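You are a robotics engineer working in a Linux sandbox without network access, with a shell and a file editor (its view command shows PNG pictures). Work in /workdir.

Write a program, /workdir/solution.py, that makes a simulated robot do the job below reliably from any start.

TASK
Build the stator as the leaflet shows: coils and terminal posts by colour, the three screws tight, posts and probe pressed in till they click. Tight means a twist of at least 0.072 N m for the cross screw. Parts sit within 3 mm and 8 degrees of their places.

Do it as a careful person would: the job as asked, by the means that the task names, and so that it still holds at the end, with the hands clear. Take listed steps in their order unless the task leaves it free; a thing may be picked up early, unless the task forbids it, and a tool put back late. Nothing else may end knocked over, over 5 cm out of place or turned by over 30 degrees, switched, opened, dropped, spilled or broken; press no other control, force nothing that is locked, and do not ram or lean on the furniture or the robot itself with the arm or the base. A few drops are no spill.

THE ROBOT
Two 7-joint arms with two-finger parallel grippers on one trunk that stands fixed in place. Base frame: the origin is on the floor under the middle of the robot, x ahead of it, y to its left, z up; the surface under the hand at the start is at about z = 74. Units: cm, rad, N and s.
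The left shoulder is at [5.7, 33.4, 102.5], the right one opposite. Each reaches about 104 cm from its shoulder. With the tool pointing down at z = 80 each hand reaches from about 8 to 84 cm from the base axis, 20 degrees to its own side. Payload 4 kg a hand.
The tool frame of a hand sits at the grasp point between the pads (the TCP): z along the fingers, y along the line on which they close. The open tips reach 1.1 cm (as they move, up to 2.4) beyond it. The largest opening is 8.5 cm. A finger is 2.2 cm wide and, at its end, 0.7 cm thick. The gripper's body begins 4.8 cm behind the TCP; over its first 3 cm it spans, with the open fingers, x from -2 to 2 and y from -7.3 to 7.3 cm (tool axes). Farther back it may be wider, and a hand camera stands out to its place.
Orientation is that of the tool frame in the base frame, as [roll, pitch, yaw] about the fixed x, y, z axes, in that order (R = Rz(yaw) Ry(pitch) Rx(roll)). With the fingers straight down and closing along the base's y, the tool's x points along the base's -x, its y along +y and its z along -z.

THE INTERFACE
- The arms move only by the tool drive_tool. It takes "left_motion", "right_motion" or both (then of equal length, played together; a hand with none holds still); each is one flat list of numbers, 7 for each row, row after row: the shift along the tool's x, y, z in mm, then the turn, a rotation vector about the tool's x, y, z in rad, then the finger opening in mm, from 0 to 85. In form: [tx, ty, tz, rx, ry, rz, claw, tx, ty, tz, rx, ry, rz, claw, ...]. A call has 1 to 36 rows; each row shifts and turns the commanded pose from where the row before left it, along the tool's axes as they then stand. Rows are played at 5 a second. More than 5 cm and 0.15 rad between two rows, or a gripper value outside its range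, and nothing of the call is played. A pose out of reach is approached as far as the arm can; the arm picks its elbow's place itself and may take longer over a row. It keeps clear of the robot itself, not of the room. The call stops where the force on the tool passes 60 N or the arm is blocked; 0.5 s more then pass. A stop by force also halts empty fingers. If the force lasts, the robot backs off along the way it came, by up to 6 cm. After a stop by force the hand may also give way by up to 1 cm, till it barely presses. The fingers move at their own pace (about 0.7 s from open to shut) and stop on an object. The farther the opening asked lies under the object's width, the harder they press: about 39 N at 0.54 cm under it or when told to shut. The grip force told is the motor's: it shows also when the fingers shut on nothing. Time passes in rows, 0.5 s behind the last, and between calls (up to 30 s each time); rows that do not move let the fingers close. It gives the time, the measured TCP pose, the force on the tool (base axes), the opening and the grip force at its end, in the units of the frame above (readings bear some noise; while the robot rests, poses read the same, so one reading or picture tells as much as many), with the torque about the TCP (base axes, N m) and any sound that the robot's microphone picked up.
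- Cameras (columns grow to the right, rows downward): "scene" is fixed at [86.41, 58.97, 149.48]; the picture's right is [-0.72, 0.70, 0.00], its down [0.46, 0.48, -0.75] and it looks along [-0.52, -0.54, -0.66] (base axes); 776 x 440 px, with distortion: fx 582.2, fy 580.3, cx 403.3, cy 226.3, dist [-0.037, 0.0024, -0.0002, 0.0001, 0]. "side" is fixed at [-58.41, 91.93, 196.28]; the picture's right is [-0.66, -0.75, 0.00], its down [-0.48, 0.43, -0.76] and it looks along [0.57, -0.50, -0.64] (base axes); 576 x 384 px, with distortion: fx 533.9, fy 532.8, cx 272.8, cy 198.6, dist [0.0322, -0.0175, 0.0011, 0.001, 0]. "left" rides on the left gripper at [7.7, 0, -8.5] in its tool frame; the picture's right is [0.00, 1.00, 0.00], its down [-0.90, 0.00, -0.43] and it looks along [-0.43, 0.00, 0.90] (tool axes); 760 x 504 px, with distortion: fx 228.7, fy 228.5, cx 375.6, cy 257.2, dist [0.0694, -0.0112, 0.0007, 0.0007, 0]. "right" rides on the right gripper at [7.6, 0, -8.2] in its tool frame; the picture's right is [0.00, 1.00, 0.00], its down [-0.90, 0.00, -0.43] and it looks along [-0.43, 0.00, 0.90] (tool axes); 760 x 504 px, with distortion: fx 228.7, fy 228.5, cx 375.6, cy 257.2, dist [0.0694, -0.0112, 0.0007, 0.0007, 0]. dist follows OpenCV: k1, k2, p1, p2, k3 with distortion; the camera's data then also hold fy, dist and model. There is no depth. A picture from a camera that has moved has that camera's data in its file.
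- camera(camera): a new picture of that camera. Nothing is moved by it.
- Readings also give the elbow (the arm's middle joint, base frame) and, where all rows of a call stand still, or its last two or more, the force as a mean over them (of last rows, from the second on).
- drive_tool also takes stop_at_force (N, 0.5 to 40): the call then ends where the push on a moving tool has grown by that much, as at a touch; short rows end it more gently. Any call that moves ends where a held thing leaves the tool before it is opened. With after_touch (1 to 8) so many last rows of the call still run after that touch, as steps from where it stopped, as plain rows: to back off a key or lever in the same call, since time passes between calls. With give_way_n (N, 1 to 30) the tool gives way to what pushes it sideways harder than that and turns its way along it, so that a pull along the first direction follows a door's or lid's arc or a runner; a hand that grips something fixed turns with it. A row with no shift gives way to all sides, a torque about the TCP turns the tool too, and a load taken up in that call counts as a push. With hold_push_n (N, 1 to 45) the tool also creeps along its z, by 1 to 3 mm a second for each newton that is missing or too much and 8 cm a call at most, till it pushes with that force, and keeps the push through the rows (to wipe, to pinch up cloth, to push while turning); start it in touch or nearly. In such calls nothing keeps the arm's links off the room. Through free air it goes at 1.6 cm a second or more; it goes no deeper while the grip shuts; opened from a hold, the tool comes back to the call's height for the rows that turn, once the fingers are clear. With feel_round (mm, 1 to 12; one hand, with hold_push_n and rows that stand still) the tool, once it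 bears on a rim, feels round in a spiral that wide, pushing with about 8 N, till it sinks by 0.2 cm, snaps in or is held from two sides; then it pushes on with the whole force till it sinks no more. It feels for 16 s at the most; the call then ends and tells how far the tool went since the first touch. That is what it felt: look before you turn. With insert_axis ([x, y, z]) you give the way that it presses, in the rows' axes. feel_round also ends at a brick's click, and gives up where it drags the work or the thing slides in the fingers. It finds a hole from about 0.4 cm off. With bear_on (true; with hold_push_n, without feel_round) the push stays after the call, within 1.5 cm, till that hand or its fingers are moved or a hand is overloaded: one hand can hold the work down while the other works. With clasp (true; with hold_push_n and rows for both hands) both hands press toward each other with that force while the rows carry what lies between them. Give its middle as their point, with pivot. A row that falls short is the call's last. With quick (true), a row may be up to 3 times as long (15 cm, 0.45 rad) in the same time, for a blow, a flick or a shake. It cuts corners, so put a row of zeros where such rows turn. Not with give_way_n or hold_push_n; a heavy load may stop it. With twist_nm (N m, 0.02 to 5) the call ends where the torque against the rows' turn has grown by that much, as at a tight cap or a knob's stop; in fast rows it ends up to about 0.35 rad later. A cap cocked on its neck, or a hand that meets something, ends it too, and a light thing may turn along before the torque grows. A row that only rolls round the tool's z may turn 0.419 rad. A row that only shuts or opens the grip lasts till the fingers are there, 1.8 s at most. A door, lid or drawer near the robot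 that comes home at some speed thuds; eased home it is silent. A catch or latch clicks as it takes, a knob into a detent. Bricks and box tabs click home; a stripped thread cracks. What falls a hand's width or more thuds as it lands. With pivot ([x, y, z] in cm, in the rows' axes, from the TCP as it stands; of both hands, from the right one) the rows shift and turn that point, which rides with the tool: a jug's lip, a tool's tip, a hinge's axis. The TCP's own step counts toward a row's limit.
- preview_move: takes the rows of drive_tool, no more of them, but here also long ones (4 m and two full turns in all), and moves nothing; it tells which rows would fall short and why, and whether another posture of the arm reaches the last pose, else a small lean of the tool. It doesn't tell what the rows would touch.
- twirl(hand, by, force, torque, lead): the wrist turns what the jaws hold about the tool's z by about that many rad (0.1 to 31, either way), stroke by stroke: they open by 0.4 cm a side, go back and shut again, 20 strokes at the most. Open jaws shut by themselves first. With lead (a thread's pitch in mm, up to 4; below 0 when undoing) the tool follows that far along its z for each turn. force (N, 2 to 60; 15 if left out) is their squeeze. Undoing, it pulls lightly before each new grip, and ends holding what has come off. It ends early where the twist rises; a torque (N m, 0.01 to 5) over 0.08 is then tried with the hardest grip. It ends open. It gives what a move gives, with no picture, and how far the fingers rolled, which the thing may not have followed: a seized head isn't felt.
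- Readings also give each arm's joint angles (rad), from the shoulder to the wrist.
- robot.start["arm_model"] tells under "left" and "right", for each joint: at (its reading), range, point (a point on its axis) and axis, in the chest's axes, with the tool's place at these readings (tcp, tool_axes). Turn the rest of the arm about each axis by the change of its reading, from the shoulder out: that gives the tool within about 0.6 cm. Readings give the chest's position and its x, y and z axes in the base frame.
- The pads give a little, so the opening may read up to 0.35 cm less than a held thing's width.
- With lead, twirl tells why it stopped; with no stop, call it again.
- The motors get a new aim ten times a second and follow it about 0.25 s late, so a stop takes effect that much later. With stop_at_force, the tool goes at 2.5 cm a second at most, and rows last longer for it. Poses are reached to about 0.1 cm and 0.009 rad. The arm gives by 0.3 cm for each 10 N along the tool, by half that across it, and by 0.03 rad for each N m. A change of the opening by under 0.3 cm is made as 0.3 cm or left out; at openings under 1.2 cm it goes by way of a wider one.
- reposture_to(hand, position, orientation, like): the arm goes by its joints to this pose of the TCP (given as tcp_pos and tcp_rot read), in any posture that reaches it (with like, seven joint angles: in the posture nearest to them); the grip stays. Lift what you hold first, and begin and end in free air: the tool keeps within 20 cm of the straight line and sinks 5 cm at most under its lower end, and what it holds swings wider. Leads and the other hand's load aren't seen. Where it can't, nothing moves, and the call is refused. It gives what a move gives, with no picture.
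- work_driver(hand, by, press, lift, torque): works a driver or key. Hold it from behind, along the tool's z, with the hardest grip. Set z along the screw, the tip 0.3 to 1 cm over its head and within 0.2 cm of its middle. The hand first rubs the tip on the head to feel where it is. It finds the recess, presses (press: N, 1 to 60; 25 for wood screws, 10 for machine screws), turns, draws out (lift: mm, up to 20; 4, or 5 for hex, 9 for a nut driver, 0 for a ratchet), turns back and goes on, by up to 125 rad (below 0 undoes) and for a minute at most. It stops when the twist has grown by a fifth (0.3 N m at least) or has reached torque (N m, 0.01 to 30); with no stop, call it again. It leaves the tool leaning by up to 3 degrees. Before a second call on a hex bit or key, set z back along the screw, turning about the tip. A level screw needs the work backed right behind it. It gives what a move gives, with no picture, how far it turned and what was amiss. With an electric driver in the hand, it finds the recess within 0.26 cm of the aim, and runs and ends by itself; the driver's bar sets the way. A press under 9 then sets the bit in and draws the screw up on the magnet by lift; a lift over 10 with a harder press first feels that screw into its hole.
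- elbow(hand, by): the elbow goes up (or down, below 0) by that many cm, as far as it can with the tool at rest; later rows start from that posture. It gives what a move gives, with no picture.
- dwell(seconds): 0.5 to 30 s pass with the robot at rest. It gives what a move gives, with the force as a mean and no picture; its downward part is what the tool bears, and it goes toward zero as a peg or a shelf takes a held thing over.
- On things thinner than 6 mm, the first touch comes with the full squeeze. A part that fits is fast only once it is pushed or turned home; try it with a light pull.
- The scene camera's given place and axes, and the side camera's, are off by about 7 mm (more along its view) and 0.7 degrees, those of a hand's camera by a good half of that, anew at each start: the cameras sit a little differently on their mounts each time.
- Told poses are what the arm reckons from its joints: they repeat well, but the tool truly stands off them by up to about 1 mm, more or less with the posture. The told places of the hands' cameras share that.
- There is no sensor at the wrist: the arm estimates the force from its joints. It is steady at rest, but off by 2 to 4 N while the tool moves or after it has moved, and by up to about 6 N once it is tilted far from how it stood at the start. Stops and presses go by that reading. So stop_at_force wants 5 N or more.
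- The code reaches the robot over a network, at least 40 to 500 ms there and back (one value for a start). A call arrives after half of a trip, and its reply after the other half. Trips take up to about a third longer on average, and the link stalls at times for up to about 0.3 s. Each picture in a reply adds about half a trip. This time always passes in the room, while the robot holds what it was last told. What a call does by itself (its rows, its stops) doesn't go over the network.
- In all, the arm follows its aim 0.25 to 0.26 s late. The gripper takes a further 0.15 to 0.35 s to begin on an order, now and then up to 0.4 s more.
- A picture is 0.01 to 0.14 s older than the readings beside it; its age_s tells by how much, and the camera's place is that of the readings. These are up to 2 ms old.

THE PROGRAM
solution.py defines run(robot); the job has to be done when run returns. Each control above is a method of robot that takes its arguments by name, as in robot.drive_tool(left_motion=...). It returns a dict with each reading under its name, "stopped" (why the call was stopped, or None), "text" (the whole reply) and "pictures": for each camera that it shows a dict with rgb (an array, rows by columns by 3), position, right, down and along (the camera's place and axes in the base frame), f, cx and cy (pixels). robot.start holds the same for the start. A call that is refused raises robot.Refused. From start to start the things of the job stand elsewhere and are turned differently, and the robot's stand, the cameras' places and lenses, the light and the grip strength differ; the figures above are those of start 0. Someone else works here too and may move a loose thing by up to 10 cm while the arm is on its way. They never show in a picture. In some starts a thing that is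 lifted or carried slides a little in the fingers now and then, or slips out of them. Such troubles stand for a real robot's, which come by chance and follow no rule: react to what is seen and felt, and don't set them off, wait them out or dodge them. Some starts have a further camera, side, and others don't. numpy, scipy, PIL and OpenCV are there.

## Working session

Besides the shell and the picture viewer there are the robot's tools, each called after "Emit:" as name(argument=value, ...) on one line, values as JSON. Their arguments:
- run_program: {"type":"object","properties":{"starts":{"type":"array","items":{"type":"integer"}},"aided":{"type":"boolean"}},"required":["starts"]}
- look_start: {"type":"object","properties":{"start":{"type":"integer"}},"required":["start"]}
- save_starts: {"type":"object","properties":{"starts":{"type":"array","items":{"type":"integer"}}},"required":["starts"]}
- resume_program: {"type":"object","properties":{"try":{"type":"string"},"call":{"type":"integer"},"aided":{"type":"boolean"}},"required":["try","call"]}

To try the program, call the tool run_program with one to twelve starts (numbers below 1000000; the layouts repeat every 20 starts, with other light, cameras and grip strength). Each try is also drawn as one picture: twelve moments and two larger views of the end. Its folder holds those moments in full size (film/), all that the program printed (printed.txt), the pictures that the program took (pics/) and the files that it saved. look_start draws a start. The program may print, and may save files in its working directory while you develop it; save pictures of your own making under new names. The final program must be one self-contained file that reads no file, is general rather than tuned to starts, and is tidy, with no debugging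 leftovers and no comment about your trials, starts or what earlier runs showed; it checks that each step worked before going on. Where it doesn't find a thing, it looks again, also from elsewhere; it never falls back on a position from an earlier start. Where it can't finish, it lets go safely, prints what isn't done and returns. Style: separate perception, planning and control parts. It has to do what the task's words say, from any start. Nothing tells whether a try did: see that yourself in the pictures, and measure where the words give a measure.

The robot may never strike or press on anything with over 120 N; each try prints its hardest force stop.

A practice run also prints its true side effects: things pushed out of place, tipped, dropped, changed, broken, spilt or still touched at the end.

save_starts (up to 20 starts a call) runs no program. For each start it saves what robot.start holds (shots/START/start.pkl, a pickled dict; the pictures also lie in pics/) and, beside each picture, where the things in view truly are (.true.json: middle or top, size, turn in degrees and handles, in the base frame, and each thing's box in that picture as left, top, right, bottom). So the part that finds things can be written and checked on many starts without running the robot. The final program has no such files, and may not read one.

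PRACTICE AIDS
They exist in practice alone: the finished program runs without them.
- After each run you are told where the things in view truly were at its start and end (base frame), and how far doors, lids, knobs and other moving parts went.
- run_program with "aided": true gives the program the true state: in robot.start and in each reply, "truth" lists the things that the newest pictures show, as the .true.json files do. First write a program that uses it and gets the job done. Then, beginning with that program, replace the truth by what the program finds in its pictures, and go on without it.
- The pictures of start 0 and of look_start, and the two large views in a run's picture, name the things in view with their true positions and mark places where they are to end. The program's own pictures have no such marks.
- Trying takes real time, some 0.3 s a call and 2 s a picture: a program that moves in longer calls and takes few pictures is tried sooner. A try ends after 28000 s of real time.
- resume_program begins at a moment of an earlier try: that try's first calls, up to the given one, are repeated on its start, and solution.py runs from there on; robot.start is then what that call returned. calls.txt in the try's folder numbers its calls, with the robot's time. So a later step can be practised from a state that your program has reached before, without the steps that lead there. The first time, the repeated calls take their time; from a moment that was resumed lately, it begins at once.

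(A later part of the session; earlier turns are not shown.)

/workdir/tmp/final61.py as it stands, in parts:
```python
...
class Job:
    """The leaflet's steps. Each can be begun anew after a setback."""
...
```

```bash
cd /workdir && cat runs/061_start102/printed.txt | cut -c1-220 | head -60; ls runs/061_start102; sed -n 60,200p runs/061_start102/calls.txt | cut -c1-170
```

```text
red coils: the red coil has got away
red coils: the red coil couldn't be picked up
red coils: the red coil has got away
red coils: the red coil has got away
red coils: the red coil has got away
red coils: the red coil has got away
red coils: the red coil has got away
red coils: the red coil has got away
Not done: red coils, yellow coils, blue coils, ring, screw 1, screw 2, screw 3, tightening screw 1, tightening screw 2, tightening screw 3, laying the screwdriver down, blue post, red post, yellow post, probe, putting th
calls.txt
film
film.png
pics
printed.txt
solution.py
60 204.9 s reposture_to
61 205.3 s camera
62 206.7 s drive_tool
63 209.9 s drive_tool
64 211.0 s drive_tool
65 213.6 s drive_tool
66 215.4 s drive_tool
67 217.2 s drive_tool
68 217.6 s camera
69 219.8 s drive_tool
70 224.2 s reposture_to
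71 224.6 s camera
72 227.7 s drive_tool
73 231.4 s drive_tool
74 233.2 s drive_tool
75 234.5 s drive_tool
76 243.5 s reposture_to
77 245.0 s drive_tool
78 247.1 s drive_tool
79 247.6 s camera
80 252.8 s reposture_to
81 253.3 s camera
82 256.0 s drive_tool
83 259.5 s reposture_to
84 262.2 s reposture_to
85 266.4 s reposture_to
86 266.8 s camera
87 270.3 s drive_tool
88 272.7 s drive_tool
89 275.2 s drive_tool
90 278.7 s drive_tool
91 281.1 s drive_tool
92 284.4 s drive_tool
93 285.9 s drive_tool
94 288.1 s drive_tool
95 290.2 s drive_tool
96 292.1 s drive_tool
97 292.6 s camera
98 296.1 s drive_tool
99 297.6 s drive_tool
100 300.1 s drive_tool
101 301.2 s drive_tool
102 302.4 s drive_tool
103 305.6 s drive_tool
104 308.2 s drive_tool
105 311.5 s drive_tool
106 313.1 s drive_tool
107 315.2 s drive_tool
108 317.3 s drive_tool
109 318.5 s drive_tool
110 318.9 s camera
111 322.2 s drive_tool
112 324.5 s drive_tool
113 327.0 s drive_tool
114 328.2 s drive_tool
115 331.5 s drive_tool
116 334.0 s drive_tool
117 336.9 s drive_tool
118 338.5 s drive_tool
119 339.8 s drive_tool
120 341.9 s drive_tool
121 343.1 s drive_tool
122 343.5 s camera
123 351.8 s reposture_to
124 354.9 s reposture_to
125 357.8 s reposture_to
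126 358.3 s camera
127 363.8 s drive_tool
128 365.6 s drive_tool
129 367.6 s drive_tool
130 371.2 s drive_tool
131 372.9 s drive_tool
132 374.9 s drive_tool
133 379.9 s reposture_to
134 380.4 s camera
135 384.6 s drive_tool
136 387.6 s reposture_to
137 391.0 s reposture_to
138 395.3 s reposture_to
139 395.7 s camera
140 399.1 s drive_tool
141 400.8 s drive_tool
142 403.2 s drive_tool
143 404.4 s drive_tool
144 407.5 s drive_tool
145 409.7 s drive_tool
146 412.6 s drive_tool
147 414.3 s drive_tool
148 415.8 s drive_tool
149 417.7 s drive_tool
150 419.0 s drive_tool
151 419.4 s camera
152 423.8 s drive_tool
153 425.2 s drive_tool
154 425.6 s camera
155 429.2 s drive_tool
156 430.9 s drive_tool
157 433.4 s drive_tool
158 436.5 s drive_tool
159 439.0 s drive_tool
160 442.4 s drive_tool
161 444.1 s drive_tool
162 445.7 s drive_tool
163 447.3 s drive_tool
164 452.9 s reposture_to
165 453.3 s camera
166 455.6 s drive_tool
167 461.1 s reposture_to
168 461.5 s camera
169 468.8 s reposture_to
170 472.3 s reposture_to
171 478.1 s reposture_to
172 478.5 s camera
173 483.7 s drive_tool
174 485.0 s drive_tool
175 487.0 s drive_tool
176 490.7 s drive_tool
177 492.5 s drive_tool
178 494.5 s drive_tool
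179 503.1 s reposture_to
180 503.6 s camera
181 509.0 s drive_tool
182 517.5 s reposture_to
183 517.9 s camera
184 524.5 s drive_tool
185 528.9 s reposture_to
186 536.4 s reposture_to
187 536.7 s camera
188 540.3 s drive_tool
189 541.8 s drive_tool
190 544.2 s drive_tool
191 545.4 s drive_tool
192 546.5 s drive_tool
193 549.1 s drive_tool
194 551.1 s drive_tool
195 552.5 s drive_tool
196 554.0 s drive_tool
197 557.5 s reposture_to
198 557.9 s camera
199 564.3 s reposture_to
200 564.8 s camera
```

```bash
cd /workdir && cat src/40_control.py src/42_lookout.py
```

```text
# ======================================================================================
# Control: the arms' moves
# ======================================================================================

class Rig:
    """The robot's two arms, kept up to date with every reply."""

    def __init__(self, robot):
        self.robot, self.clicks, self.clock = robot, 0, robot.start["clock"]
        chest = frame(np.array(robot.start["chest axes"]).T, robot.start["chest position"])
        self.left, self.right = (Arm(self, name, Kinematics(robot.start["arm_model"][name], chest))
                                 for name in ("left", "right"))
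        self.arms = (self.left, self.right)
        for arm in self.arms:
            arm.update(robot.start)
            arm.claw = min(arm.gap, WIDEST)

    def call(self, control, **arguments):
        """Uses a control, counts the clicks that are heard, and notices a load that is gone."""
        try:
            reply = getattr(self.robot, control)(**arguments)
        except self.robot.Refused as refusal:
            raise Refusal(str(refusal)) from refusal
        self.clicks += bool(re.search(r"heard:.*(snap|click)", reply["text"]))
        self.clock = reply.get("clock") or self.clock
        for arm in self.arms:
            arm.update(reply)
        for arm in self.arms:
            slipped = f"({arm.name} hand): the held thing left" in (reply["stopped"] or "")
            if arm.load and (slipped or arm.gap < arm.claw + 0.2):
                thing, arm.load = arm.held, None
                raise Lost(thing)
        return reply


class Arm:
    """One arm: its last readings, the opening last asked of it (claw), its load and its plain moves."""

    def __init__(self, rig, name, kinematics):
        self.rig, self.name, self.kinematics, self.mount = rig, name, kinematics, Mount()
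        self.pose = self.joints = self.gap = self.claw = self.load = None

    @property
    def other(self):
        return self.rig.right if self is self.rig.left else self.rig.left

    def update(self, reply):
        def reading(key):
            return np.array(reply[f"{self.name}_{key}"], float)

        if f"{self.name}_tcp_pos" in reply:
            self.pose = frame(Rotation.from_euler("xyz", reading("tcp_rot")).as_matrix(), reading("tcp_pos"))
            self.joints, self.gap = reading("joint angles"), float(reading("finger_gap"))

    @property
    def held(self):
        """The load, whose own pose is kept in the tool frame, in the base frame."""
        return Thing(self.load.kind, self.pose @ self.load.pose)

    @property
    def holds_head(self):
        return self.load.kind.peg is not None and self.load.pose[2, 2] < -0.8

    def tool_for(self, pose):
        """The tool's pose that brings the load to a pose."""
        return pose @ inverse(self.load.pose)

    def cover(self):
        """Balls that cover the hand and its load, in the tool frame."""
        loads = [place_balls(self.load.pose, self.load.kind.balls)[0]] if self.load else []
        return np.concatenate([hand_balls(self.gap)] + loads)

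    def balls(self):
        return np.r_[self.kinematics.column, self.kinematics.links(self.joints)[0],
                     place_balls(self.pose, self.cover())[0]]

    def look(self):
        picture = self.rig.call("camera", camera=self.name)["pictures"][self.name]
        view = View(picture, self.pose, self.gap, self.mount)
        return view.behind(placed(self.other.pose, hand_solids(self.other.gap)))

    def drive(self, poses, claw=None, **options):
        """Passes through poses, a row for each. Gives the last reply."""
        if claw is not None:
            self.claw = float(np.clip(claw, 0, WIDEST))
        rows = [[*(10 * (inverse(a) @ b)[:3, 3]), *rotation_between(a, b), 10 * self.claw]
                for a, b in zip([self.pose] + poses, poses)]
        for first in range(0, len(rows), 36):
            motion = [float(value) for row in rows[first:first + 36] for value in row]
            reply = self.rig.call("drive_tool", **{self.name + "_motion": motion}, **options)
            if reply["stopped"]:
                break
        return reply

    def glide(self, goal, pace=3.0, claw=None, **options):
        """Goes in a straight line, by at most pace in a row."""
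        length, angle = apart(self.pose, goal)
        return self.drive(between(self.pose, goal, int(max(length / pace, angle / 0.12)) + 1), claw, **options)

    def settle(self, goal, tolerance=0.06):
        """Takes out what is left between the tool's pose and a goal in free air."""
        for _ in range(2):
            length, angle = apart(self.pose, goal)
            if length < tolerance and angle < 0.012:
                break
            self.glide(goal, 1.0)

    def rise(self, height):
        self.glide(raised(self.pose, height), 2.0)

    def touch(self, tool, first, last, up=UP):
        """Feels its way down between two heights over a tool pose, and gives the height where that ends."""
        if not self.glide(shift(*first * up) @ tool, 1.0, stop_at_force=9)["stopped"]:
            self.settle(shift(*first * up) @ tool)
            self.glide(shift(*last * up) @ tool, 0.15, stop_at_force=6)
        return (self.pose - tool)[:3, 3] @ up

    def push(self, force, rows, **options):
        """Bears straight down with a force."""
        return self.drive([self.pose] * rows, hold_push_n=force, insert_axis=(-self.pose[2, :3]).tolist(), **options)

    def grip(self, claw):
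        """Moves the fingers alone and gives the opening that they come to."""
        self.drive([self.pose] * 2, claw)
        return self.gap

    def close_on(self, grasp):
        """Grips hard, and tells whether what the fingers found is as wide as expected."""
        doubt = 0.07 + 0.13 * grasp.width + grasp.slack
        if self.grip(grasp.width - doubt - 0.65) < grasp.width - doubt and grasp.reserve:
            note("DEEPER", self.gap)
            self.grip(grasp.width + 0.8)
            self.glide(self.pose @ shift(z=grasp.reserve + 0.1), 0.15, stop_at_force=6)
            self.grip(grasp.width - doubt - 0.65)
        return abs(self.gap - grasp.width) < doubt

    def hop(self, joints, goal=None, halvings=4):
        """Goes by the joints to a planned posture. A way that is refused is halved, and short bits are driven."""
        goal = self.kinematics.forward(joints)[2][0] if goal is None else goal
        with warnings.catch_warnings():
            warnings.simplefilter("ignore")
            angles = Rotation.from_matrix(goal[:3, :3]).as_euler("xyz")
        try:
            return self.rig.call("reposture_to", hand=self.name, position=goal[:3, 3].tolist(),
                                 orientation=angles.tolist(), like=joints.tolist())
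        except Refusal:
            if not halvings or np.abs(joints - self.joints).max() < 0.3:
                return self.glide(goal, stop_at_force=15)
        reply = self.hop((self.joints + joints) / 2, halvings=halvings - 1)
        return reply if reply["stopped"] else self.hop(joints, goal, halvings - 1)


class Mover:
    """Takes the arms about the bench without touching anything."""

    def __init__(self, rig, scene):
        self.rig, self.scene = rig, scene

    def planner(self, arm, without=None, alone=True):
        """Alone, it plans as if the other arm had made way."""
        balls = arm.other.kinematics.column if alone else arm.other.balls()
        solids = self.scene.solids(without) + self.scene.unseen()
        return Planner(arm.kinematics, arm.joints, Surroundings(self.scene.bench, solids, balls))

    @staticmethod
    def berth(arm):
        return shift(34, 47 * np.sign(arm.kinematics.shoulder[1]), 105) @ frame(DOWN)

    def is_parked(self, arm):
        return np.linalg.norm((arm.pose - self.berth(arm))[:3, 3]) < 6

    def handiest(self, plans):
        """The best of some plans, or None; it takes time to change arms."""
        return cheapest(replace(plan, cost=plan.cost + 0.3 * (not self.is_parked(plan.arm.other)))
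                        for plan in plans if plan)

    def park(self, arm):
        pose = self.berth(arm)
        if not self.is_parked(arm):
            poses = [pose @ turn(z=yaw) for yaw in np.arange(8) * np.pi / 4]
            postures, costs = self.planner(arm).postures(poses)
            self.travel(arm, poses[np.argmin(costs)], postures[np.argmin(costs)])

    def send(self, arm, pose, posture=None):
        """Travels once the other arm has made way."""
        self.park(arm.other)
        self.travel(arm, pose, posture)

    def go_over(self, stance, height):
        if stance is None or not np.isfinite(stance.cost):
            raise Setback("a place is out of reach")
        self.send(stance.arm, raised(stance.tool, height), stance.posture)

    def travel(self, arm, pose, posture=None):
        """Goes to a pose, straight where that is near and clear, else by the joints."""
        planner = self.planner(arm, alone=False)
        if posture is None:
            (posture,), (cost,) = planner.postures([pose])
            if not np.isfinite(cost):
                raise Setback("a place is out of reach")
        near = apart(arm.pose, pose)[0] < 12 and np.abs(posture - arm.joints).max() < 0.5
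        for margin in (1.5 if arm.load else 2.5, 0.8, 0.0):
            straight = planner.line_is_clear(arm.pose, pose, arm.cover(), 0.6 * margin)
            route = None if near and straight else planner.route(posture, arm.cover(), margin, self.drop_risk(arm))
            if route is not None:
                for joints in route[:-1]:
                    self.unhindered(arm.hop(joints))
                self.unhindered(arm.hop(posture, pose))
                break
            if straight:
                self.unhindered(arm.glide(pose))
                break
        if apart(arm.pose, pose)[0] > 1.5:
            raise Setback(f"the {arm.name} arm finds no way")

    def drop_risk(self, arm):
        """For an arm with a load, a function that tells how bad it would be to lose that at some tool poses."""
        return arm.load and (lambda tools: self.scene.risk(tools[:, :3, :3] @ arm.load.middle + tools[:, :3, 3]))

    def over_bare_bench(self, arm, tip, height, costs):
        """Holds a tip, given in the tool frame, at a height over one free spot after another, and yields each.

        Costs is a function that rates spots.
        """
        spots = self.scene.free_spots(5)
        remote = 3 * np.maximum(distance(spots, arm.kinematics.shoulder) - 62, 0)
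        for spot in spots[np.argsort(costs(spots) + remote)[:60:12]]:
            stance = plan_poke(arm, self.planner(arm), spot, tip, arm.gap, height)
            if np.isfinite(stance.cost):
                self.go_over(stance, height)
                yield spot

    def skim(self, arm, spots):
        """Takes the load straight and level to the first of some spots that has a clear way."""
        planner = self.planner(arm, alone=False)
        for spot in spots:
            goal = shift(*(spot - arm.held.middle)[:2]) @ arm.pose
            if planner.line_is_clear(arm.pose, goal, arm.cover(), 1.0):
                self.unhindered(arm.glide(goal))
                break

    @staticmethod
    def unhindered(reply):
        if reply["stopped"]:
            raise Setback("a move was stopped: " + reply["stopped"])


SURVEY = ((38, 12), (62, 12), (62, 42), (36, 45))


class Lookout:
    """Takes the hands' cameras to where things can be seen."""

    def __init__(self, mover):
        self.mover, self.rig, self.scene = mover, mover.rig, mover.scene
        self.hint, self.visits, self.inspections, self.deadline = None, Counter(), 0, np.inf

    def survey(self):
        """Looks over the bench with both hands' cameras and calibrates them."""
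        views = []
        for arm in self.rig.arms:
            arm.glide(raised(arm.pose, max(105 - arm.pose[2, 3], 0)), claw=2.0)
        for arm, side in zip(self.rig.arms, (1, -1)):
            for x, y in SURVEY:
                self.mover.send(arm, shift(x, side * y, 105) @ frame(DOWN))
                views.append(arm.look())
            calibrate_colours(views[-4:])
            calibrate_by_pads(views[-4::2])
        self.scene.things.clear()
        self.scene.find_leaflet(views)
        self.scene.take_in(views, BIG_TO_SMALL)
        housing, levels = self.find(HOUSING)[0], []
        for arm in self.rig.arms[::-1]:
            levels.append(self.feel_bench(arm))
            stances = viewpoints(arm, self.mover.planner(arm), housing.middle + 4 * UP, 12)
            close = [self.view_from(stance) for stance in views_all_round(stances, arm.joints[6])]
            housing.pose = calibrate_by_housing(close, raised(housing.pose, levels[-1] - housing.pose[2, 3]))
            note("calibrated", arm.name, arm.mount.error, housing.pose[:3, 3], np.degrees(yaw_of(housing.pose)), len(close))
        self.scene.bench, self.scene.surveyed = np.mean(levels), True
        self.scene.find_leaflet(views)

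    def feel_bench(self, arm):
        """The height at which an arm's fingertips meet the bench."""
        tip, housing = fingertip(arm.gap) * UP, self.scene.housing.middle
        for spot in self.mover.over_bare_bench(arm, tip, CARRY, lambda spots: distance(spots, housing)
                                               + 0.3 * distance(spots, arm.kinematics.shoulder)):
            height = arm.touch(shift(*spot - apply(arm.pose, tip)) @ arm.pose, 1.0, -1.2)
            note("bench", arm.name, spot, round(height, 2), arm.gap)
            arm.rise(HOVER)
            if abs(height) < 0.7:
                return spot[2] + height
        raise Setback("the bench can't be felt")

    def view_from(self, stance):
        self.mover.go_over(stance, 0)
        return stance.arm.look()

    def look_at(self, target, depth, side=None):
        """A view down on a point, if possible from one of three sides, else from the handiest."""
        stances = [replace(stance, cost=stance.cost + 10 * (side not in (None, k // 4))) for arm in self.rig.arms
                   for k, stance in enumerate(viewpoints(arm, self.mover.planner(arm), target, depth))]
        return self.view_from(self.mover.handiest(stances))

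    def search(self, kind, looks, enough):
        """Looks about the bench, beginning near the hint, until there is enough of a kind."""
        spots = grid(np.arange(26, 90, 14), np.arange(-70, 71, 14), self.scene.bench)
        spots = spots[self.scene.on_bench(spots, 6) > 0.3]
        hint = spots.mean(0) if self.hint is None else self.hint
        for _ in range(looks):
            if enough():
                return
            spot = min(spots, key=lambda spot: distance(spot, hint) + 45 * self.visits[tuple(spot)])
            self.visits[tuple(spot)] += 1
            self.scene.strays.add(kind)
            try:
                view = self.look_at(spot, 18, sum(self.visits.values()) % 3)
            except Setback:
                continue
            self.scene.take_in([view], [kind, *self.scene.missing()])
            note("searched", kind.name, spot, [(t.middle, round(t.score, 2)) for t in self.scene.loose(kind)])

    def find(self, kind):
        """The things of a kind that lie about; at least one."""
        self.search(kind, 80, lambda: self.scene.loose(kind) or self.rig.clock > self.deadline)
        if not self.scene.loose(kind) or self.rig.clock > self.deadline:
            raise Missing(f"no {kind.name} is to be had")
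        return self.scene.loose(kind)

    def find_head(self, kind):
        """Finds pegs, and looks at a lying post until it is plain which of its ends is the head."""
        for _ in range(5):
            peg = self.find(kind)[0]
            if not peg.has_like_ends or peg.lead > 0.1:
                break
            self.inspect(peg)
            note("lead", peg.lead, peg.pose[:3, 2])
        return self.find(kind)

    def follow(self, thing):
        """Looks for a thing that has got away."""
        self.hint, self.visits = thing.middle, Counter()
        others = self.scene.loose(thing.kind)[:self.scene.wanted(thing.kind) - 1]
        self.scene.things = [other for other in self.scene.things if other.kind is not thing.kind] + others
        self.search(thing.kind, 8, lambda: thing.kind not in self.scene.missing())

    def confirm(self, view, thing):
        """Finds a thing again in a close view, or else notes where it was expected. Missing things may be there too."""
        found = self.scene.check(view, thing)
        self.scene.take_in([view], self.scene.missing())
        if not found:
            self.hint = thing.middle
        return found

    def inspect(self, thing):
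        """Takes a close look at a thing, from another side each time. Tells whether it is there."""
        self.inspections += 1
        return self.confirm(self.look_at(thing.middle, 12, self.inspections % 3), thing)

    def review_housing(self):
        """Looks at the housing from above, and again until it is where it is thought to be."""
        for depth in (16, 24, 14):
            if self.scene.check_housing(self.look_at(self.scene.housing.middle + 4 * UP, depth)):
                break

    def check_load(self, arm, view):
        """Sees how a coil or the ring sits in the fingers."""
        kind = arm.load.kind
        found = in_fingers(view, kind, arm.load.pose)
        note("in hand", kind.name, round(found.share, 2), apply(found.pose, kind.middle) - arm.load.middle, rotation_between(arm.load.pose, found.pose) * 57.3)
        if found.share < 0.35:
            raise Setback(f"the {kind.name} sits badly in the fingers")
        arm.load.pose = found.pose
        note_truth(self.rig, arm.held)

    def check_housing(self, arm, view):
        """Checks the housing's place in a view past an arm's load. If it isn't there, the arm looks from higher up."""
        if not self.scene.check_housing(view.behind(arm.held.solids)):
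            arm.rise(HOVER)
            self.scene.check_housing(arm.look().behind(arm.held.solids))
            raise Setback("the housing has been moved")
        note("housing", self.scene.housing.middle, self.scene.ring and self.scene.ring.pose[:2, 3])

    def check_seat(self, arm, kind, seat):
        """Looks at a part just let go at its seat. Gives None if it lies there, else the pose that it has."""
        for side in (None, 0, 1, 2):
            try:
                view = arm.look() if side is None else self.look_at(self.scene.housing.middle + 5 * UP, 10, side)
            except Setback:
                continue
            self.scene.check_housing(view.behind(placed(self.scene.housing.pose @ seat, kind.solids)))
            pose = self.scene.housing.pose @ seat
            found = in_seat(view, kind, pose)
            off = inverse(pose) @ found.pose
            note("seated", round(found.share, 2), apply(off, kind.middle) - kind.middle, rotation_between(pose, found.pose) * 57.3)
            note_truth(self.rig, Thing(kind, pose))
            if found.share > 0.5:
                height, tilt = apply(off, kind.middle)[2] - kind.middle[2], angle_between(off[:3, 2], UP)
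                slack = 1 if kind is RING else 2
                return None if height < 0.45 * slack and tilt < 0.06 * slack else found.pose
        raise Lost(Thing(kind, self.scene.housing.pose @ seat))
```

```bash
cd /workdir && cat src/50_job.py; cat dev/hooks.py; cat dev/build.py
```

```text
# ======================================================================================
# The job
# ======================================================================================

TRIES, PATIENCE = 8, 1500.0
PRESS_FORCES = (20, 28, 36, 45)
TIGHT, THREAD_TURN, THREAD_LENGTH, SCREW_SLACK = 0.15, 38.0, 0.5, 0.4


def nudge(count):
    """Nothing at the first try, then small shifts to all sides."""
    return shift(*polar(0.13 * min(count, 1), 2.4 * count))


class Job:
    """The leaflet's steps. Each can be begun anew after a setback."""

    def __init__(self, robot):
        self.rig, self.scene = Rig(robot), Scene()
        self.mover = Mover(self.rig, self.scene)
        self.lookout = Lookout(self.mover)
        self.handler = Handler(self.lookout)
        self.pegs, self.clicks_before, self.turned = {}, {}, Counter()

    def steps(self):
        steps = [("finding the parts", self.lookout.survey)]
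        steps += [(f"{colour} coils", partial(self.fit_coils, colour)) for colour in POCKETS]
        steps.append(("ring", self.fit_ring))
        steps += [(f"screw {k}", partial(self.fit_screw, hole)) for k, hole in enumerate(SCREW_HOLES, 1)]
        steps += [(f"tightening screw {k}", partial(self.tighten, hole)) for k, hole in enumerate(SCREW_HOLES, 1)]
        steps.append(("laying the screwdriver down", self.lay_driver_down))
        steps += [(hole.kind.name, partial(self.fit_till_click, hole)) for hole in CLICK_HOLES]
        return steps + [("putting the screwdriver back", self.put_back_driver)]

    def attempt(self, name, work):
        """Tells whether a step gets done within its tries. Things are sought for as long as patience lasts."""
        self.lookout.deadline = self.rig.clock + PATIENCE
        for _ in range(TRIES):
            try:
                work()
                return True
            except Setback as setback:
                print(f"{name}: {setback}")
                note("SETBACK", name, setback)
                self.recover(setback)
                if isinstance(setback, Missing):
                    break
        return False

    def recover(self, setback):
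        """Empties the hands and looks at what may have changed."""
        lost = None
        for count in range(5):
            lost = setback.thing if isinstance(setback, Lost) else lost
            try:
                for arm in self.rig.arms:
                    if arm.load and count > 1:
                        lost = self.handler.shed(arm)
                self.handler.free_hands()
                if lost:
                    self.lookout.follow(lost)
                if self.scene.loose(HOUSING):
                    self.lookout.review_housing()
                return
            except Setback as another:
                note("SETBACK in recovery", another)
                setback = another

    def finish(self):
        """Lets go of what is still held, low over the bench if there's no better way, and clears the hands."""
        for arm in self.rig.arms:
            with contextlib.suppress(Setback):
                if arm.load:
                    self.handler.shed(arm)
        for arm in self.rig.arms:
            with contextlib.suppress(Setback):
                self.mover.park(arm)

    # ---- Coils and ring ----

    def fit_coils(self, colour):
        seats = [upright(0, 0, COIL_SEAT, angle) for angle in POCKETS[colour]]
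        while self.scene.wanted(COILS[colour]):
            free = [seat for seat in seats if not any(np.allclose(seat, part.pose) for part in self.scene.fitted)]
            self.set_in(COILS[colour], free, self.lower_coil)

    def fit_ring(self):
        if self.scene.wanted(RING):
            self.set_in(RING, [shift(z=PILLAR_TOP)], self.lower_ring)

    def bring(self, kind, seats):
        """Holds a part above one of its seats. One that has toppled or is out of the way is set up anew first."""
        for _ in range(8):
            things, housing = self.lookout.find(kind), self.scene.housing
            goals = [housing.pose @ seat for seat in seats]
            plan = self.handler.plan_transfer([thing for thing in things if thing.stands], goals, housing)
            if not plan:
                self.handler.restage(things)
            elif self.handler.pick(plan):
                self.mover.send(plan.arm, raised(plan.arm.tool_for(goals[plan.goal]), HOVER), plan.last)
                return plan
        raise Setback(f"the {kind.name} couldn't be picked up")

    def set_in(self, kind, seats, lower):
        """Lowers a part into a seat and sees that it lies there, even if it fell; else it is lifted and tried again."""
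        plan = self.bring(kind, seats)
        arm, seat = plan.arm, seats[plan.goal]
        for count in range(7):
            above = raised(arm.tool_for(self.scene.housing.pose @ seat), HOVER)
            with contextlib.suppress(Lost):
                view = arm.look()
                self.lookout.check_load(arm, view)
                self.lookout.check_housing(arm, view)
                if lower(arm, self.scene.housing.pose @ seat @ nudge(count)):
                    self.handler.let_go(arm, 0.5)
            if not arm.load:
                arm.rise(above[2, 3] - arm.pose[2, 3])
                found = self.lookout.check_seat(arm, kind, seat)
                self.scene.fitted.append(Thing(kind, seat))
                if found is None:
                    return
                grasp = replace(plan.grasp, opening=plan.grasp.width + 0.8)
                arm.grip(grasp.opening)
                self.mover.send(arm, raised(found @ grasp.tool, HOVER))
                if not self.handler.take(arm, Thing(kind, found), grasp):
                    raise Setback(f"the {kind.name} sits badly and can't be gripped")
                self.scene.fitted.pop()
            arm.rise(above[2, 3] - arm.pose[2, 3])
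        raise Setback(f"the {kind.name} won't go into its place")

    @staticmethod
    def lower_coil(arm, pose):
        """Tells whether it gets into its pocket. A fingertip may meet the next coil; then it falls the last bit."""
        entry, tool = arm.tool_for(pose @ shift(x=-0.1)), arm.tool_for(pose @ shift(x=0.03))
        arm.glide(raised(entry, HOVER - 1))
        arm.settle(raised(entry, HOVER - 1))
        arm.glide(raised(entry, 1.75), 0.5, stop_at_force=8)
        note("entered", (arm.pose - entry)[:3, 3], arm.force)
        if arm.pose[2, 3] - tool[2, 3] > 2.05:
            return False
        arm.glide(raised(tool, 1.7), 0.3, stop_at_force=8)
        arm.glide(raised(tool, -0.3), 0.3, stop_at_force=7)
        note("lowered", (arm.pose - tool)[:3, 3], arm.force)
        return True

    @staticmethod
    def lower_ring(arm, pose):
        """Tells whether it gets down over the coils' pins."""
        height = arm.touch(arm.tool_for(pose), 1.5, -0.3)
        note("lowered", (arm.pose - arm.tool_for(pose))[:3, 3], arm.force)
        return height < 0.5

    # ---- Screws, posts and probe ----

    def take_peg(self, hole):
        """Gets a peg into a hand that can bring it to its hole."""
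        holds = []
        for arm, lean in itertools.product(self.rig.arms, rad([0, 8, -8, 16, -16])):
            head = head_grasp(hole.kind.peg, lean)
            tools = [self.scene.seat(hole) @ grasp.tool for grasp in spun(head)]
            cost = head.cost + plan_stance(arm, self.mover.planner(arm), tools, head.width + 0.6, hole.hover).cost
            holds += [(arm, replace(head, cost=cost))] if np.isfinite(cost) else []
        return self.handler.take_by_head(hole.kind, holds)

    def insert(self, arm, hole):
        """Stands a held peg in its hole. One that slips away right above may have fallen in."""
        tools = [self.scene.seat(hole) @ grasp.tool for grasp in spun(Grasp(inverse(arm.load.pose), 0, 0), 24)]
        stance = plan_stance(arm, self.mover.planner(arm), tools, arm.gap + 0.6, hole.hover)
        self.clicks_before[hole] = self.rig.clicks
        try:
            self.mover.go_over(stance, hole.hover)
            self.find_hole(arm, hole)
            self.handler.let_go(arm, 0.6)
        except Lost as lost:
            if distance(lost.thing.middle, self.scene.seat(hole)[:3, 3]) > 4:
                raise
        self.pegs[hole] = Thing(hole.kind, inverse(self.scene.housing.pose) @ self.scene.seat(hole))
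        self.scene.fitted.append(self.pegs[hole])
        arm.rise(max(stance.tool[2, 3] + hole.hover - arm.pose[2, 3], 0))

    def forget(self, hole):
        """Notes that a hole is empty again, and gives the peg as it stood there."""
        self.scene.fitted.remove(self.pegs.pop(hole))
        self.turned[hole] = 0
        return Thing(hole.kind, self.scene.seat(hole))

    def find_hole(self, arm, hole):
        for count in range(2):
            self.lookout.check_housing(arm, arm.look())
            note_truth(self.rig, arm.held)
            seat = self.scene.seat(hole) @ nudge(count)
            tool = arm.tool_for(along(UP, seat[:3, 3], arm.held.pose[:3, 0]))
            if self.lower_peg(arm, tool, hole):
                return
            arm.rise(tool[2, 3] + hole.hover - arm.pose[2, 3])
        raise Setback(f"the {hole.kind.name} won't go into its hole")

    @staticmethod
    def lower_peg(arm, tool, hole):
        """Feels it into its hole, and tells whether it comes to bear deep in there."""
        height = arm.touch(tool, hole.depth + 0.6, -0.8)
        note("inserted", (arm.pose - tool)[:3, 3], arm.force)
        if height < -0.7:
            return False
        hemmed_in = "held from two sides" in (arm.push(8, 3, feel_round=4)["stopped"] or "")
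        note("felt", (arm.pose - tool)[:3, 3], arm.force)
        highest, play = (hole.proud, 0.65) if hemmed_in else (min(hole.proud, hole.depth / 2), 0.35)
        return -0.7 < arm.pose[2, 3] - tool[2, 3] < highest and distance(arm.pose[:3, 3], tool[:3, 3]) < play

    def finger_on(self, hole):
        """Sets shut fingertips on the head of a peg, which is first put into its hole. Gives the arm and the height."""
        if hole not in self.pegs:
            self.insert(self.take_peg(hole), hole)
        top, proud = apply(self.scene.seat(hole), hole.kind.peg.length * UP), 0.15
        stance = self.mover.handiest(plan_poke(arm, self.mover.planner(arm), top + proud * UP, fingertip(0) * UP, 0,
                                               hole.depth + 2) for arm in self.rig.arms)
        self.mover.go_over(stance, hole.depth + 2)
        stance.arm.grip(0)
        height = stance.arm.touch(stance.tool, hole.depth + 0.3, -0.9) + proud
        note("head at", hole.kind.name, round(height, 2), stance.arm.force, round(stance.cost, 2))
        if height < -0.55:
            raise Lost(self.forget(hole))
        return stance.arm, height

    def fit_screw(self, hole):
        """A screw that stands so high that the driver would knock it off is drawn out and felt in anew."""
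        for tries_left in (2, 1, 0):
            arm, height = self.finger_on(hole)
            arm.rise(3)
            if height < SCREW_SLACK or not tries_left:
                return
            arm = self.handler.draw_out(Thing(SCREWS, raised(self.scene.seat(hole), height)))
            if arm:
                self.forget(hole)
                self.insert(arm, hole)

    def fit_till_click(self, hole):
        arm, _ = self.finger_on(hole)
        for force in PRESS_FORCES:
            if self.rig.clicks == self.clicks_before[hole]:
                arm.push(force, 12, give_way_n=2)
                note("pushed", force, arm.pose[:3, 3], arm.force)
        arm.rise(3)
        if self.rig.clicks == self.clicks_before[hole]:
            raise Setback(f"the {hole.kind.name} didn't click")

    # ---- The screwdriver ----

    def head_of(self, hole):
        """The top of a screw, as far as it has been driven."""
        sunk = THREAD_LENGTH * min(self.turned[hole] / THREAD_TURN, 1)
        return apply(self.scene.housing.pose, hole.tip + (PILLAR_TOP + SCREW.length - sunk) * UP)

    def take_driver(self, holes):
        """Gets the driver into the hand that can hold it most upright over some screws."""
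        head, holds = head_grasp(DRIVER, 0), []
        for arm in self.rig.arms:
            cost = max(plan_poke(arm, self.mover.planner(arm), self.head_of(hole), inverse(head.tool)[:3, 3],
                                 head.width, 2.5).cost for hole in holes)
            holds += [(arm, replace(head, cost=cost))] if np.isfinite(cost) else []
        return self.handler.take_by_head(SCREWDRIVER, holds)

    def gauge_driver(self, arm):
        """Finds the driver's tip over free bench, and sets the driver straight where it has tipped in the grip."""
        def costs(spots):
            return distance(spots, arm.pose[:3, 3]) + 18 * self.scene.risk(spots + DRIVER.length / 2 * UP)

        for spot in self.mover.over_bare_bench(arm, arm.load.pose[:3, 3], 2 * CARRY, costs):
            for straighten in (False, True):
                if not self.find_tip(arm, spot, straighten):
                    break
                if abs(arm.load.pose[0, 3]) < 0.8:
                    return
        raise Setback("the screwdriver doesn't sit straight in the hand")

    @staticmethod
    def find_tip(arm, spot, straighten=False):
        """Finds the tip's depth by touch and its offset by sight. While it rests, the hand can move over it."""
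        height = arm.touch(shift(*spot - arm.held.pose[:3, 3]) @ arm.pose, 1.5, -1.5)
        arm.load.pose = shift(z=height) @ arm.load.pose
        if straighten:
            goal = arm.pose @ shift(x=arm.load.pose[0, 3])
            arm.drive([arm.pose] * 2 + between(arm.pose, goal, 8) + [goal] * 2, hold_push_n=8)
            arm.load.pose = along(-UP, arm.load.pose[2, 3] * UP, arm.load.pose[:3, 0])
        arm.rise(3)
        found = bit_in_view(arm.look(), arm.load.pose)
        note("bit", round(height, 2), round(found.share, 2), found.pose[:3, 3], arm.gap)
        if found.share > 0.65:
            arm.load.pose = found.pose
        return found.share > 0.65 and abs(height) < 1.3

    def check_screw(self, arm, hole):
        """Sees where a screw is, and that it hasn't left its hole. In doubt an empty hand takes a closer look."""
        view = arm.look()
        self.lookout.check_housing(arm, view)
        mouth = self.scene.mouth(hole)
        if gapes(view, mouth):
            self.handler.free_hands()
            if gapes(self.lookout.look_at(mouth, 9), mouth):
                raise Lost(self.forget(hole))
            raise Setback("the screw was hard to see")

    def set_driver_on(self, arm, hole):
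        """Holds the driver's tip just over a screw's head. Gives False if it has slid out so far that it touches."""
        tip = arm.load.pose[:3, 3]
        stance = plan_poke(arm, self.mover.planner(arm), self.head_of(hole), tip, arm.gap, 2.5)
        self.mover.go_over(stance, 2.5)
        self.check_screw(arm, hole)
        tool = shift(*(self.head_of(hole) + 0.6 * UP - apply(stance.tool, tip))) @ stance.tool
        if arm.glide(tool, 1.0, stop_at_force=9)["stopped"]:
            arm.load.pose = shift(z=arm.held.pose[2, 3] - self.head_of(hole)[2]) @ arm.load.pose
            arm.rise(3)
            return False
        arm.settle(tool)
        note("aim", arm.held.pose[:3, 3], "lean", round(np.degrees(angle_between(arm.pose[:3, 2], -UP)), 1), arm.joints)
        note_truth(self.rig, Thing(SCREWS, self.scene.seat(hole)))
        return True

    def drive_screw(self, arm, hole):
        """Tells whether the screw has twice in a row resisted the twist."""
        resisted = 0
        for _ in range(8):
            reply = self.rig.call("work_driver", hand=arm.name, by=60, press=10, lift=4, torque=TIGHT)
            self.turned[hole] += reply.get("turned") or 0
            resisted = resisted + 1 if "twist" in (reply["stopped"] or "") else 0
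            if resisted == 2 or reply["stopped"] and not resisted:
                break
        arm.rise(2)
        return resisted == 2

    def driver_hand(self):
        """The arm that holds the driver ready for work, or None."""
        return next((arm for arm in self.rig.arms if arm.load and arm.load.kind is SCREWDRIVER and arm.holds_head),
                    None)

    def tighten(self, hole):
        """A screw that resists before it has been run down is tried a second time, with the driver set on anew."""
        if hole not in self.pegs:
            self.handler.free_hands()
            self.fit_screw(hole)
        if not self.driver_hand():
            self.handler.free_hands()
            self.take_driver(SCREW_HOLES[SCREW_HOLES.index(hole):])
        arm, proofs = self.driver_hand(), 0
        for _ in range(6):
            self.gauge_driver(arm)
            for _ in range(2):
                if not self.set_driver_on(arm, hole):
                    break
                if self.drive_screw(arm, hole):
                    proofs += 1
                    if proofs == 2 or self.turned[hole] > 0.6 * THREAD_TURN:
                        return
        raise Setback("the screw doesn't get tight")

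    def driver_places(self):
        """Where the driver lay, and right beside that."""
        return [shift(*way) @ self.handler.homes[SCREWDRIVER] for way in [0 * UP, *circle(1.0, 4, 0)]]

    def lay_driver_down(self):
        if self.driver_hand():
            self.handler.put_down(self.handler.pass_back(self.driver_hand()), self.driver_places())
        self.handler.free_hands()

    def put_back_driver(self):
        home = Thing(SCREWDRIVER, self.handler.homes[SCREWDRIVER])
        for _ in range(6):
            driver = self.lookout.find(SCREWDRIVER)[0]
            if not self.lookout.inspect(driver):
                continue
            angle = angle_between(driver.pose[:3, 2], home.pose[:3, 2])
            note("driver home", round(distance(driver.middle, home.middle), 2), round(angle, 2))
            if distance(driver.middle, home.middle) < 3.5 and angle < 0.35:
                return
            if not self.handler.move(driver, self.driver_places()):
                self.handler.restage([driver])
        raise Setback("the screwdriver isn't back in its place")


def run(robot):
    job = Job(robot)
    steps = job.steps()
    steps = restore(job, steps)
    while steps and job.attempt(*steps[0]):
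        steps.pop(0)
        checkpoint(job, steps)
    job.finish()
    print("Not done: " + ", ".join(name for name, _ in steps) if steps else "The stator is built.")


import pickle as _pickle
np.set_printoptions(precision=2, suppress=True, linewidth=200)
_count = [0, 0, 0.0]; _seen = [None]
_log = open("log.txt", "w", buffering=1)
_hops = open("hops.txt", "w", buffering=1)
def note(*a): print(f"[{_count[1]} t={_count[2]:.0f} v{_count[0]}]", *a, file=_log)
_call = Rig.call
def _logged(self, control, **arguments):
    _before = _count[2], np.abs(getattr(self, arguments["hand"]).joints - arguments["like"]).max() if control == "reposture_to" else 0
    try:
        reply = _call(self, control, **arguments)
    except Refusal as e:
        note(f"   {control} REFUSED {str(e)[:24]}", arguments.get("hand"), np.array(arguments.get("like", [])), *[a.joints for a in self.arms])
        raise
    except Lost as e:
        _count[1] += 1; note("   LOST in", control, e.thing.kind.name, e.thing.middle, [a.gap for a in self.arms], "|", _seen[0]["stopped"], "|", " ".join(l for l in _seen[0]["text"].splitlines() if "heard" in l))
        raise
    _count[1] += 1; _count[2] = reply.get("clock") or _count[2]
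    self.last = reply
    if control == "reposture_to":
        a = getattr(self, arguments["hand"])
        print(_count[1], round(_count[2] - _before[0], 1), round(_before[1], 2), round(np.abs(a.joints - arguments["like"]).max(), 2), a.load and a.load.kind.name, a.pose[:3, 3], file=_hops)
    extra = [l for l in reply["text"].splitlines() if l.strip() and not re.match(r"(clock|stops so far|left_|right_|chest|(left|right) joints allow)", l)]
    extra = [l for l in extra if not reply["stopped"] or reply["stopped"] not in l]
    if control != "camera" and (reply["stopped"] or extra):
        note(f"   {control}: {str(reply['stopped']).split('; the commanded')[0]} | {' '.join(extra)[:420]}")
    return reply
Rig.call = _logged
_update = Arm.update
def _forces(self, reply):
    _update(self, reply); _seen[0] = reply
    if f"{self.name}_ft_force" in reply: self.force = np.array(reply[f"{self.name}_ft_force"], float)
Arm.update = _forces
_look = Arm.look
def _saving(self):
    view = _look(self)
    _count[0] += 1
    r = self.rig.last
    pic = dict(r["pictures"][self.name])
    pic["rgb"] = cv2.imencode(".png", pic["rgb"])[1]
    hands = [(view.tool, view.gap), (self.other.pose, self.other.gap)]
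    _pickle.dump(dict(pic=pic, hands=hands, error=self.mount.error.copy(), gains=self.mount.gains, truth=r.get("truth"), arm=self.name, joints=[a.joints for a in self.rig.arms], call=_count[1]), open(f"v{_count[0]:03d}.pkl", "wb"))
    return view
Arm.look = _saving
_KINDS = {k.name: k for k in [LEAFLET, *BIG_TO_SMALL]}
_STATE = None
def _plain(t): return t and {**t.__dict__, "kind": t.kind.name}
def _thing(d): return d and Thing(**{**d, "kind": _KINDS[d["kind"]]})
_HOLES = SCREW_HOLES + CLICK_HOLES
def note_truth(rig, thing):
    ts = [t for t in rig.last.get("truth") or [] if thing.kind.name.split()[-1] in t["name"] and distance(t["centre"], thing.middle) < 3]
    if ts:
        t = min(ts, key=lambda t: np.linalg.norm(t["centre"] - thing.middle))
        note("   truth", t["name"], np.array(t["centre"]) - thing.middle, "tilt", t["tilt"])
def checkpoint(job, steps=()):
    sc, h = job.scene, job.handler
    m = h.meeting and {**h.meeting.__dict__, **{k: {**getattr(h.meeting, k).__dict__} for k in ("waist", "level", "above")}}
    for k in ("level", "above") if m else (): m[k]["arm"] = m[k]["arm"].name
    state = dict(things=[_plain(t) for t in sc.things], fitted=[_plain(t) for t in sc.fitted], bare=np.packbits(sc.bare), bench=sc.bench, count=_count[:],
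                 arms=[dict(error=a.mount.error, gains=a.mount.gains, readings=a.mount.readings[-8:], load=_plain(a.load), claw=a.claw) for a in job.rig.arms],
                 left=len(steps), pegs={_HOLES.index(k): sc.fitted.index(v) for k, v in job.pegs.items()}, turned={_HOLES.index(k): v for k, v in job.turned.items()},
                 homes={k.name: v for k, v in h.homes.items()}, meeting=m)
    _pickle.dump(state, open(f"cp_{_count[1]}.pkl", "wb"))
    note("CHECKPOINT next:", steps[0][0] if steps else "-")
def restore(job, steps):
    if not _STATE: return steps
    import base64, zlib
    state = _pickle.loads(zlib.decompress(base64.b64decode(_STATE))); sc = job.scene
    sc.things, sc.fitted = [[_thing(d) for d in state[k]] for k in ("things", "fitted")]
    sc.bare = np.unpackbits(state["bare"])[:sc.bare.size].reshape(sc.bare.shape).astype(bool); sc.bench = state["bench"]; sc.surveyed = True
    _count[1:] = state["count"][1:]
    for a, d in zip(job.rig.arms, state["arms"]):
        a.mount.error, a.mount.gains, a.mount.readings, a.load, a.claw = d["error"], d["gains"], d["readings"], _thing(d["load"]), d["claw"]
    job.pegs = {_HOLES[k]: sc.fitted[v] for k, v in state.get("pegs", {}).items()}
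    job.turned.update({_HOLES[k]: v for k, v in state.get("turned", {}).items()})
    job.handler.homes = {_KINDS[k]: v for k, v in state.get("homes", {}).items()}
    m = state.get("meeting")
    if m:
        for k in ("level", "above"): m[k] = Stance(**{**m[k], "arm": getattr(job.rig, m[k]["arm"])})
        job.handler.meeting = Meeting(m["pose"], Grasp(**m["waist"]), m["level"], m["above"])
    return steps[len(steps) - state.get("left", len(steps) - len(sc.fitted) - 1):]
"""build.py dev [extra.py ...] [cp=runs/X/cp_N.pkl] | final: writes solution.py"""
import sys,glob,base64,zlib
mode=sys.argv[1]
files=sorted(glob.glob('/workdir/src/*.py'))
if mode=='dev': files+=['/workdir/dev/hooks.py']+[a for a in sys.argv[2:] if a.endswith('.py')]
text=''.join(open(f).read() for f in files)
for a in sys.argv[2:]:
    if a.startswith('cp='): text+='_STATE = %r\n'%base64.b64encode(zlib.compress(open(a[3:],'rb').read()))
if mode=='final':
    import re
    text=''.join(l for l in text.splitlines(True) if not re.match(r'\s*(note\(|note_truth\(|checkpoint\(|steps = restore\()',l))
compile(text,'solution.py','exec')
open('/workdir/solution.py','w').write(text)
print(len(text.splitlines()),'lines')
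```

```bash
cd /workdir && ls dev/exp; cat dev/exp/e15.py; cat > dev/exp/e24.py <<'E'

_steps = Job.steps
Job.steps = lambda self: _steps(self)[:2]
E
python dev/build.py dev dev/exp/e24.py
```

```text
base.py
e1.py
e10.py
e11.py
e12.py
e13.py
e14.py
e15.py
e16.py
e17.py
e18.py
e19.py
e2.py
e20.py
e21.py
e22.py
e23.py
e3.py
e4.py
e5.py
e6.py
e7.py
e8.py
e9.py


def run(robot):
    job = Job(robot); sc, h, lk, mv = job.scene, job.handler, job.lookout, job.mover
    rng = np.random.default_rng(int(abs(robot.start["left_tcp_pos"][0] * 100)))
    steps = job.steps()
    job.attempt(*steps.pop(0))
    for colour in rng.permutation(list(COILS))[:2]:
        try:
            thing = sc.loose(COILS[colour])[0]
            plan = mv.handiest([p for arm in job.rig.arms for p in plan_picks(arm, mv.planner(arm, thing), thing, COIL_GRASPS)])
            if not plan or not (h.pick(plan) or h.pick(plan)): continue
            arm = plan.arm
            spots = sc.free_spots(6); spots = spots[distance(spots, arm.kinematics.shoulder) < 65]
            spot = spots[np.argsort(sc.risk(spots) + rng.random(len(spots)) * .5)[0]]
            st = plan_stance(arm, mv.planner(arm), [arm.tool_for(upright(*spot, y) @ restings(thing.kind, False)[0]) for y in np.arange(6)], 4, 9)
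            mv.go_over(st, rng.uniform(5, 8))
            arm.load = None
            d = polar(rng.uniform(.5, 1.5), rng.uniform(0, 6.3))
            arm.drive([shift(*d * k) @ arm.pose for k in (1, 2, 3, 4)], 5.0)
            note("TEST DROP", colour)
            lk.follow(Thing(thing.kind, shift(*spot)))
        except Setback as e:
            note("SETBACK", e)
    while steps and job.attempt(*steps[0]):
        steps.pop(0)
        checkpoint(job, steps)
    job.finish()
    print("Not done: " + ", ".join(name for name, _ in steps) if steps else "The stator is built.")
3272 lines
```

Emit:
run_program(starts=[102], aided=true)

```text
start 102: the program ran to its end; ended at 290 s after 100 calls; force stops 0; side effects: none; picture: runs/062_start102/film.png
truly, at the start (base frame, cm): stator housing middle [58.1, 13.2, 77.3], turned 52.0 degrees; red stator coil middle [34.9, 8.4, 77.1], turned 18.0 degrees; yellow stator coil middle [55.1, 31.2, 77.1], turned 124.0 degrees; blue stator coil middle [33.1, 26.6, 77.1], turned -19.0 degrees; red stator coil middle [50.7, 39.2, 77.1], turned -38.0 degrees; yellow stator coil middle [43.4, 26.2, 77.1], turned 154.0 degrees; blue stator coil middle [32.5, 37.1, 77.1], turned -10.0 degrees; connection ring middle [43.0, -15.0, 74.9], turned 8.0 degrees; cross screw middle [63.8, 0.3, 74.3], turned 172.0 degrees; cross screw middle [52.7, -0.6, 74.3], turned 13.0 degrees; cross screw middle [67.6, -11.4, 74.3], turned 71.0 degrees; red terminal post middle [68.8, -16.9, 74.7], turned -3.0 degrees; yellow terminal post middle [52.9, -14.7, 74.7], turned 159.0 degrees; blue terminal post middle [62.9, -16.7, 74.7], turned 149.0 degrees; temperature probe middle [69.3, -27.8, 74.7], turned -88.0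 degrees; cross screwdriver middle [41.0, -30.3, 75.5], turned 19.0 degrees
truly, at the end (base frame, cm): stator housing middle [58.1, 13.2, 77.3], turned 52.0 degrees; red stator coil middle [60.0, 15.8, 78.4], turned 52.0 degrees; yellow stator coil middle [55.1, 31.2, 77.1], turned 124.0 degrees; blue stator coil middle [33.1, 26.6, 77.1], turned -19.0 degrees; red stator coil middle [56.1, 10.6, 78.4], turned -128.0 degrees; yellow stator coil middle [43.4, 26.2, 77.1], turned 154.0 degrees; blue stator coil middle [32.5, 37.1, 77.1], turned -10.0 degrees; connection ring middle [43.0, -15.0, 74.9], turned 8.0 degrees; cross screw middle [63.8, 0.3, 74.3], turned 172.0 degrees; cross screw middle [52.7, -0.6, 74.3], turned 13.0 degrees; cross screw middle [67.6, -11.4, 74.3], turned 71.0 degrees; red terminal post middle [68.8, -16.9, 74.7], turned -3.0 degrees; yellow terminal post middle [52.9, -14.7, 74.7], turned 159.0 degrees; blue terminal post middle [62.9, -16.7, 74.7], turned 149.0 degrees; temperature probe middle [69.3, -27.8, 74.7], turned -88.0 degrees; cross screwdriver middle [41.0, -30.3, 75.5], turned 19.0 degrees
red coils: the red coil has got away
The stator is built.
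```

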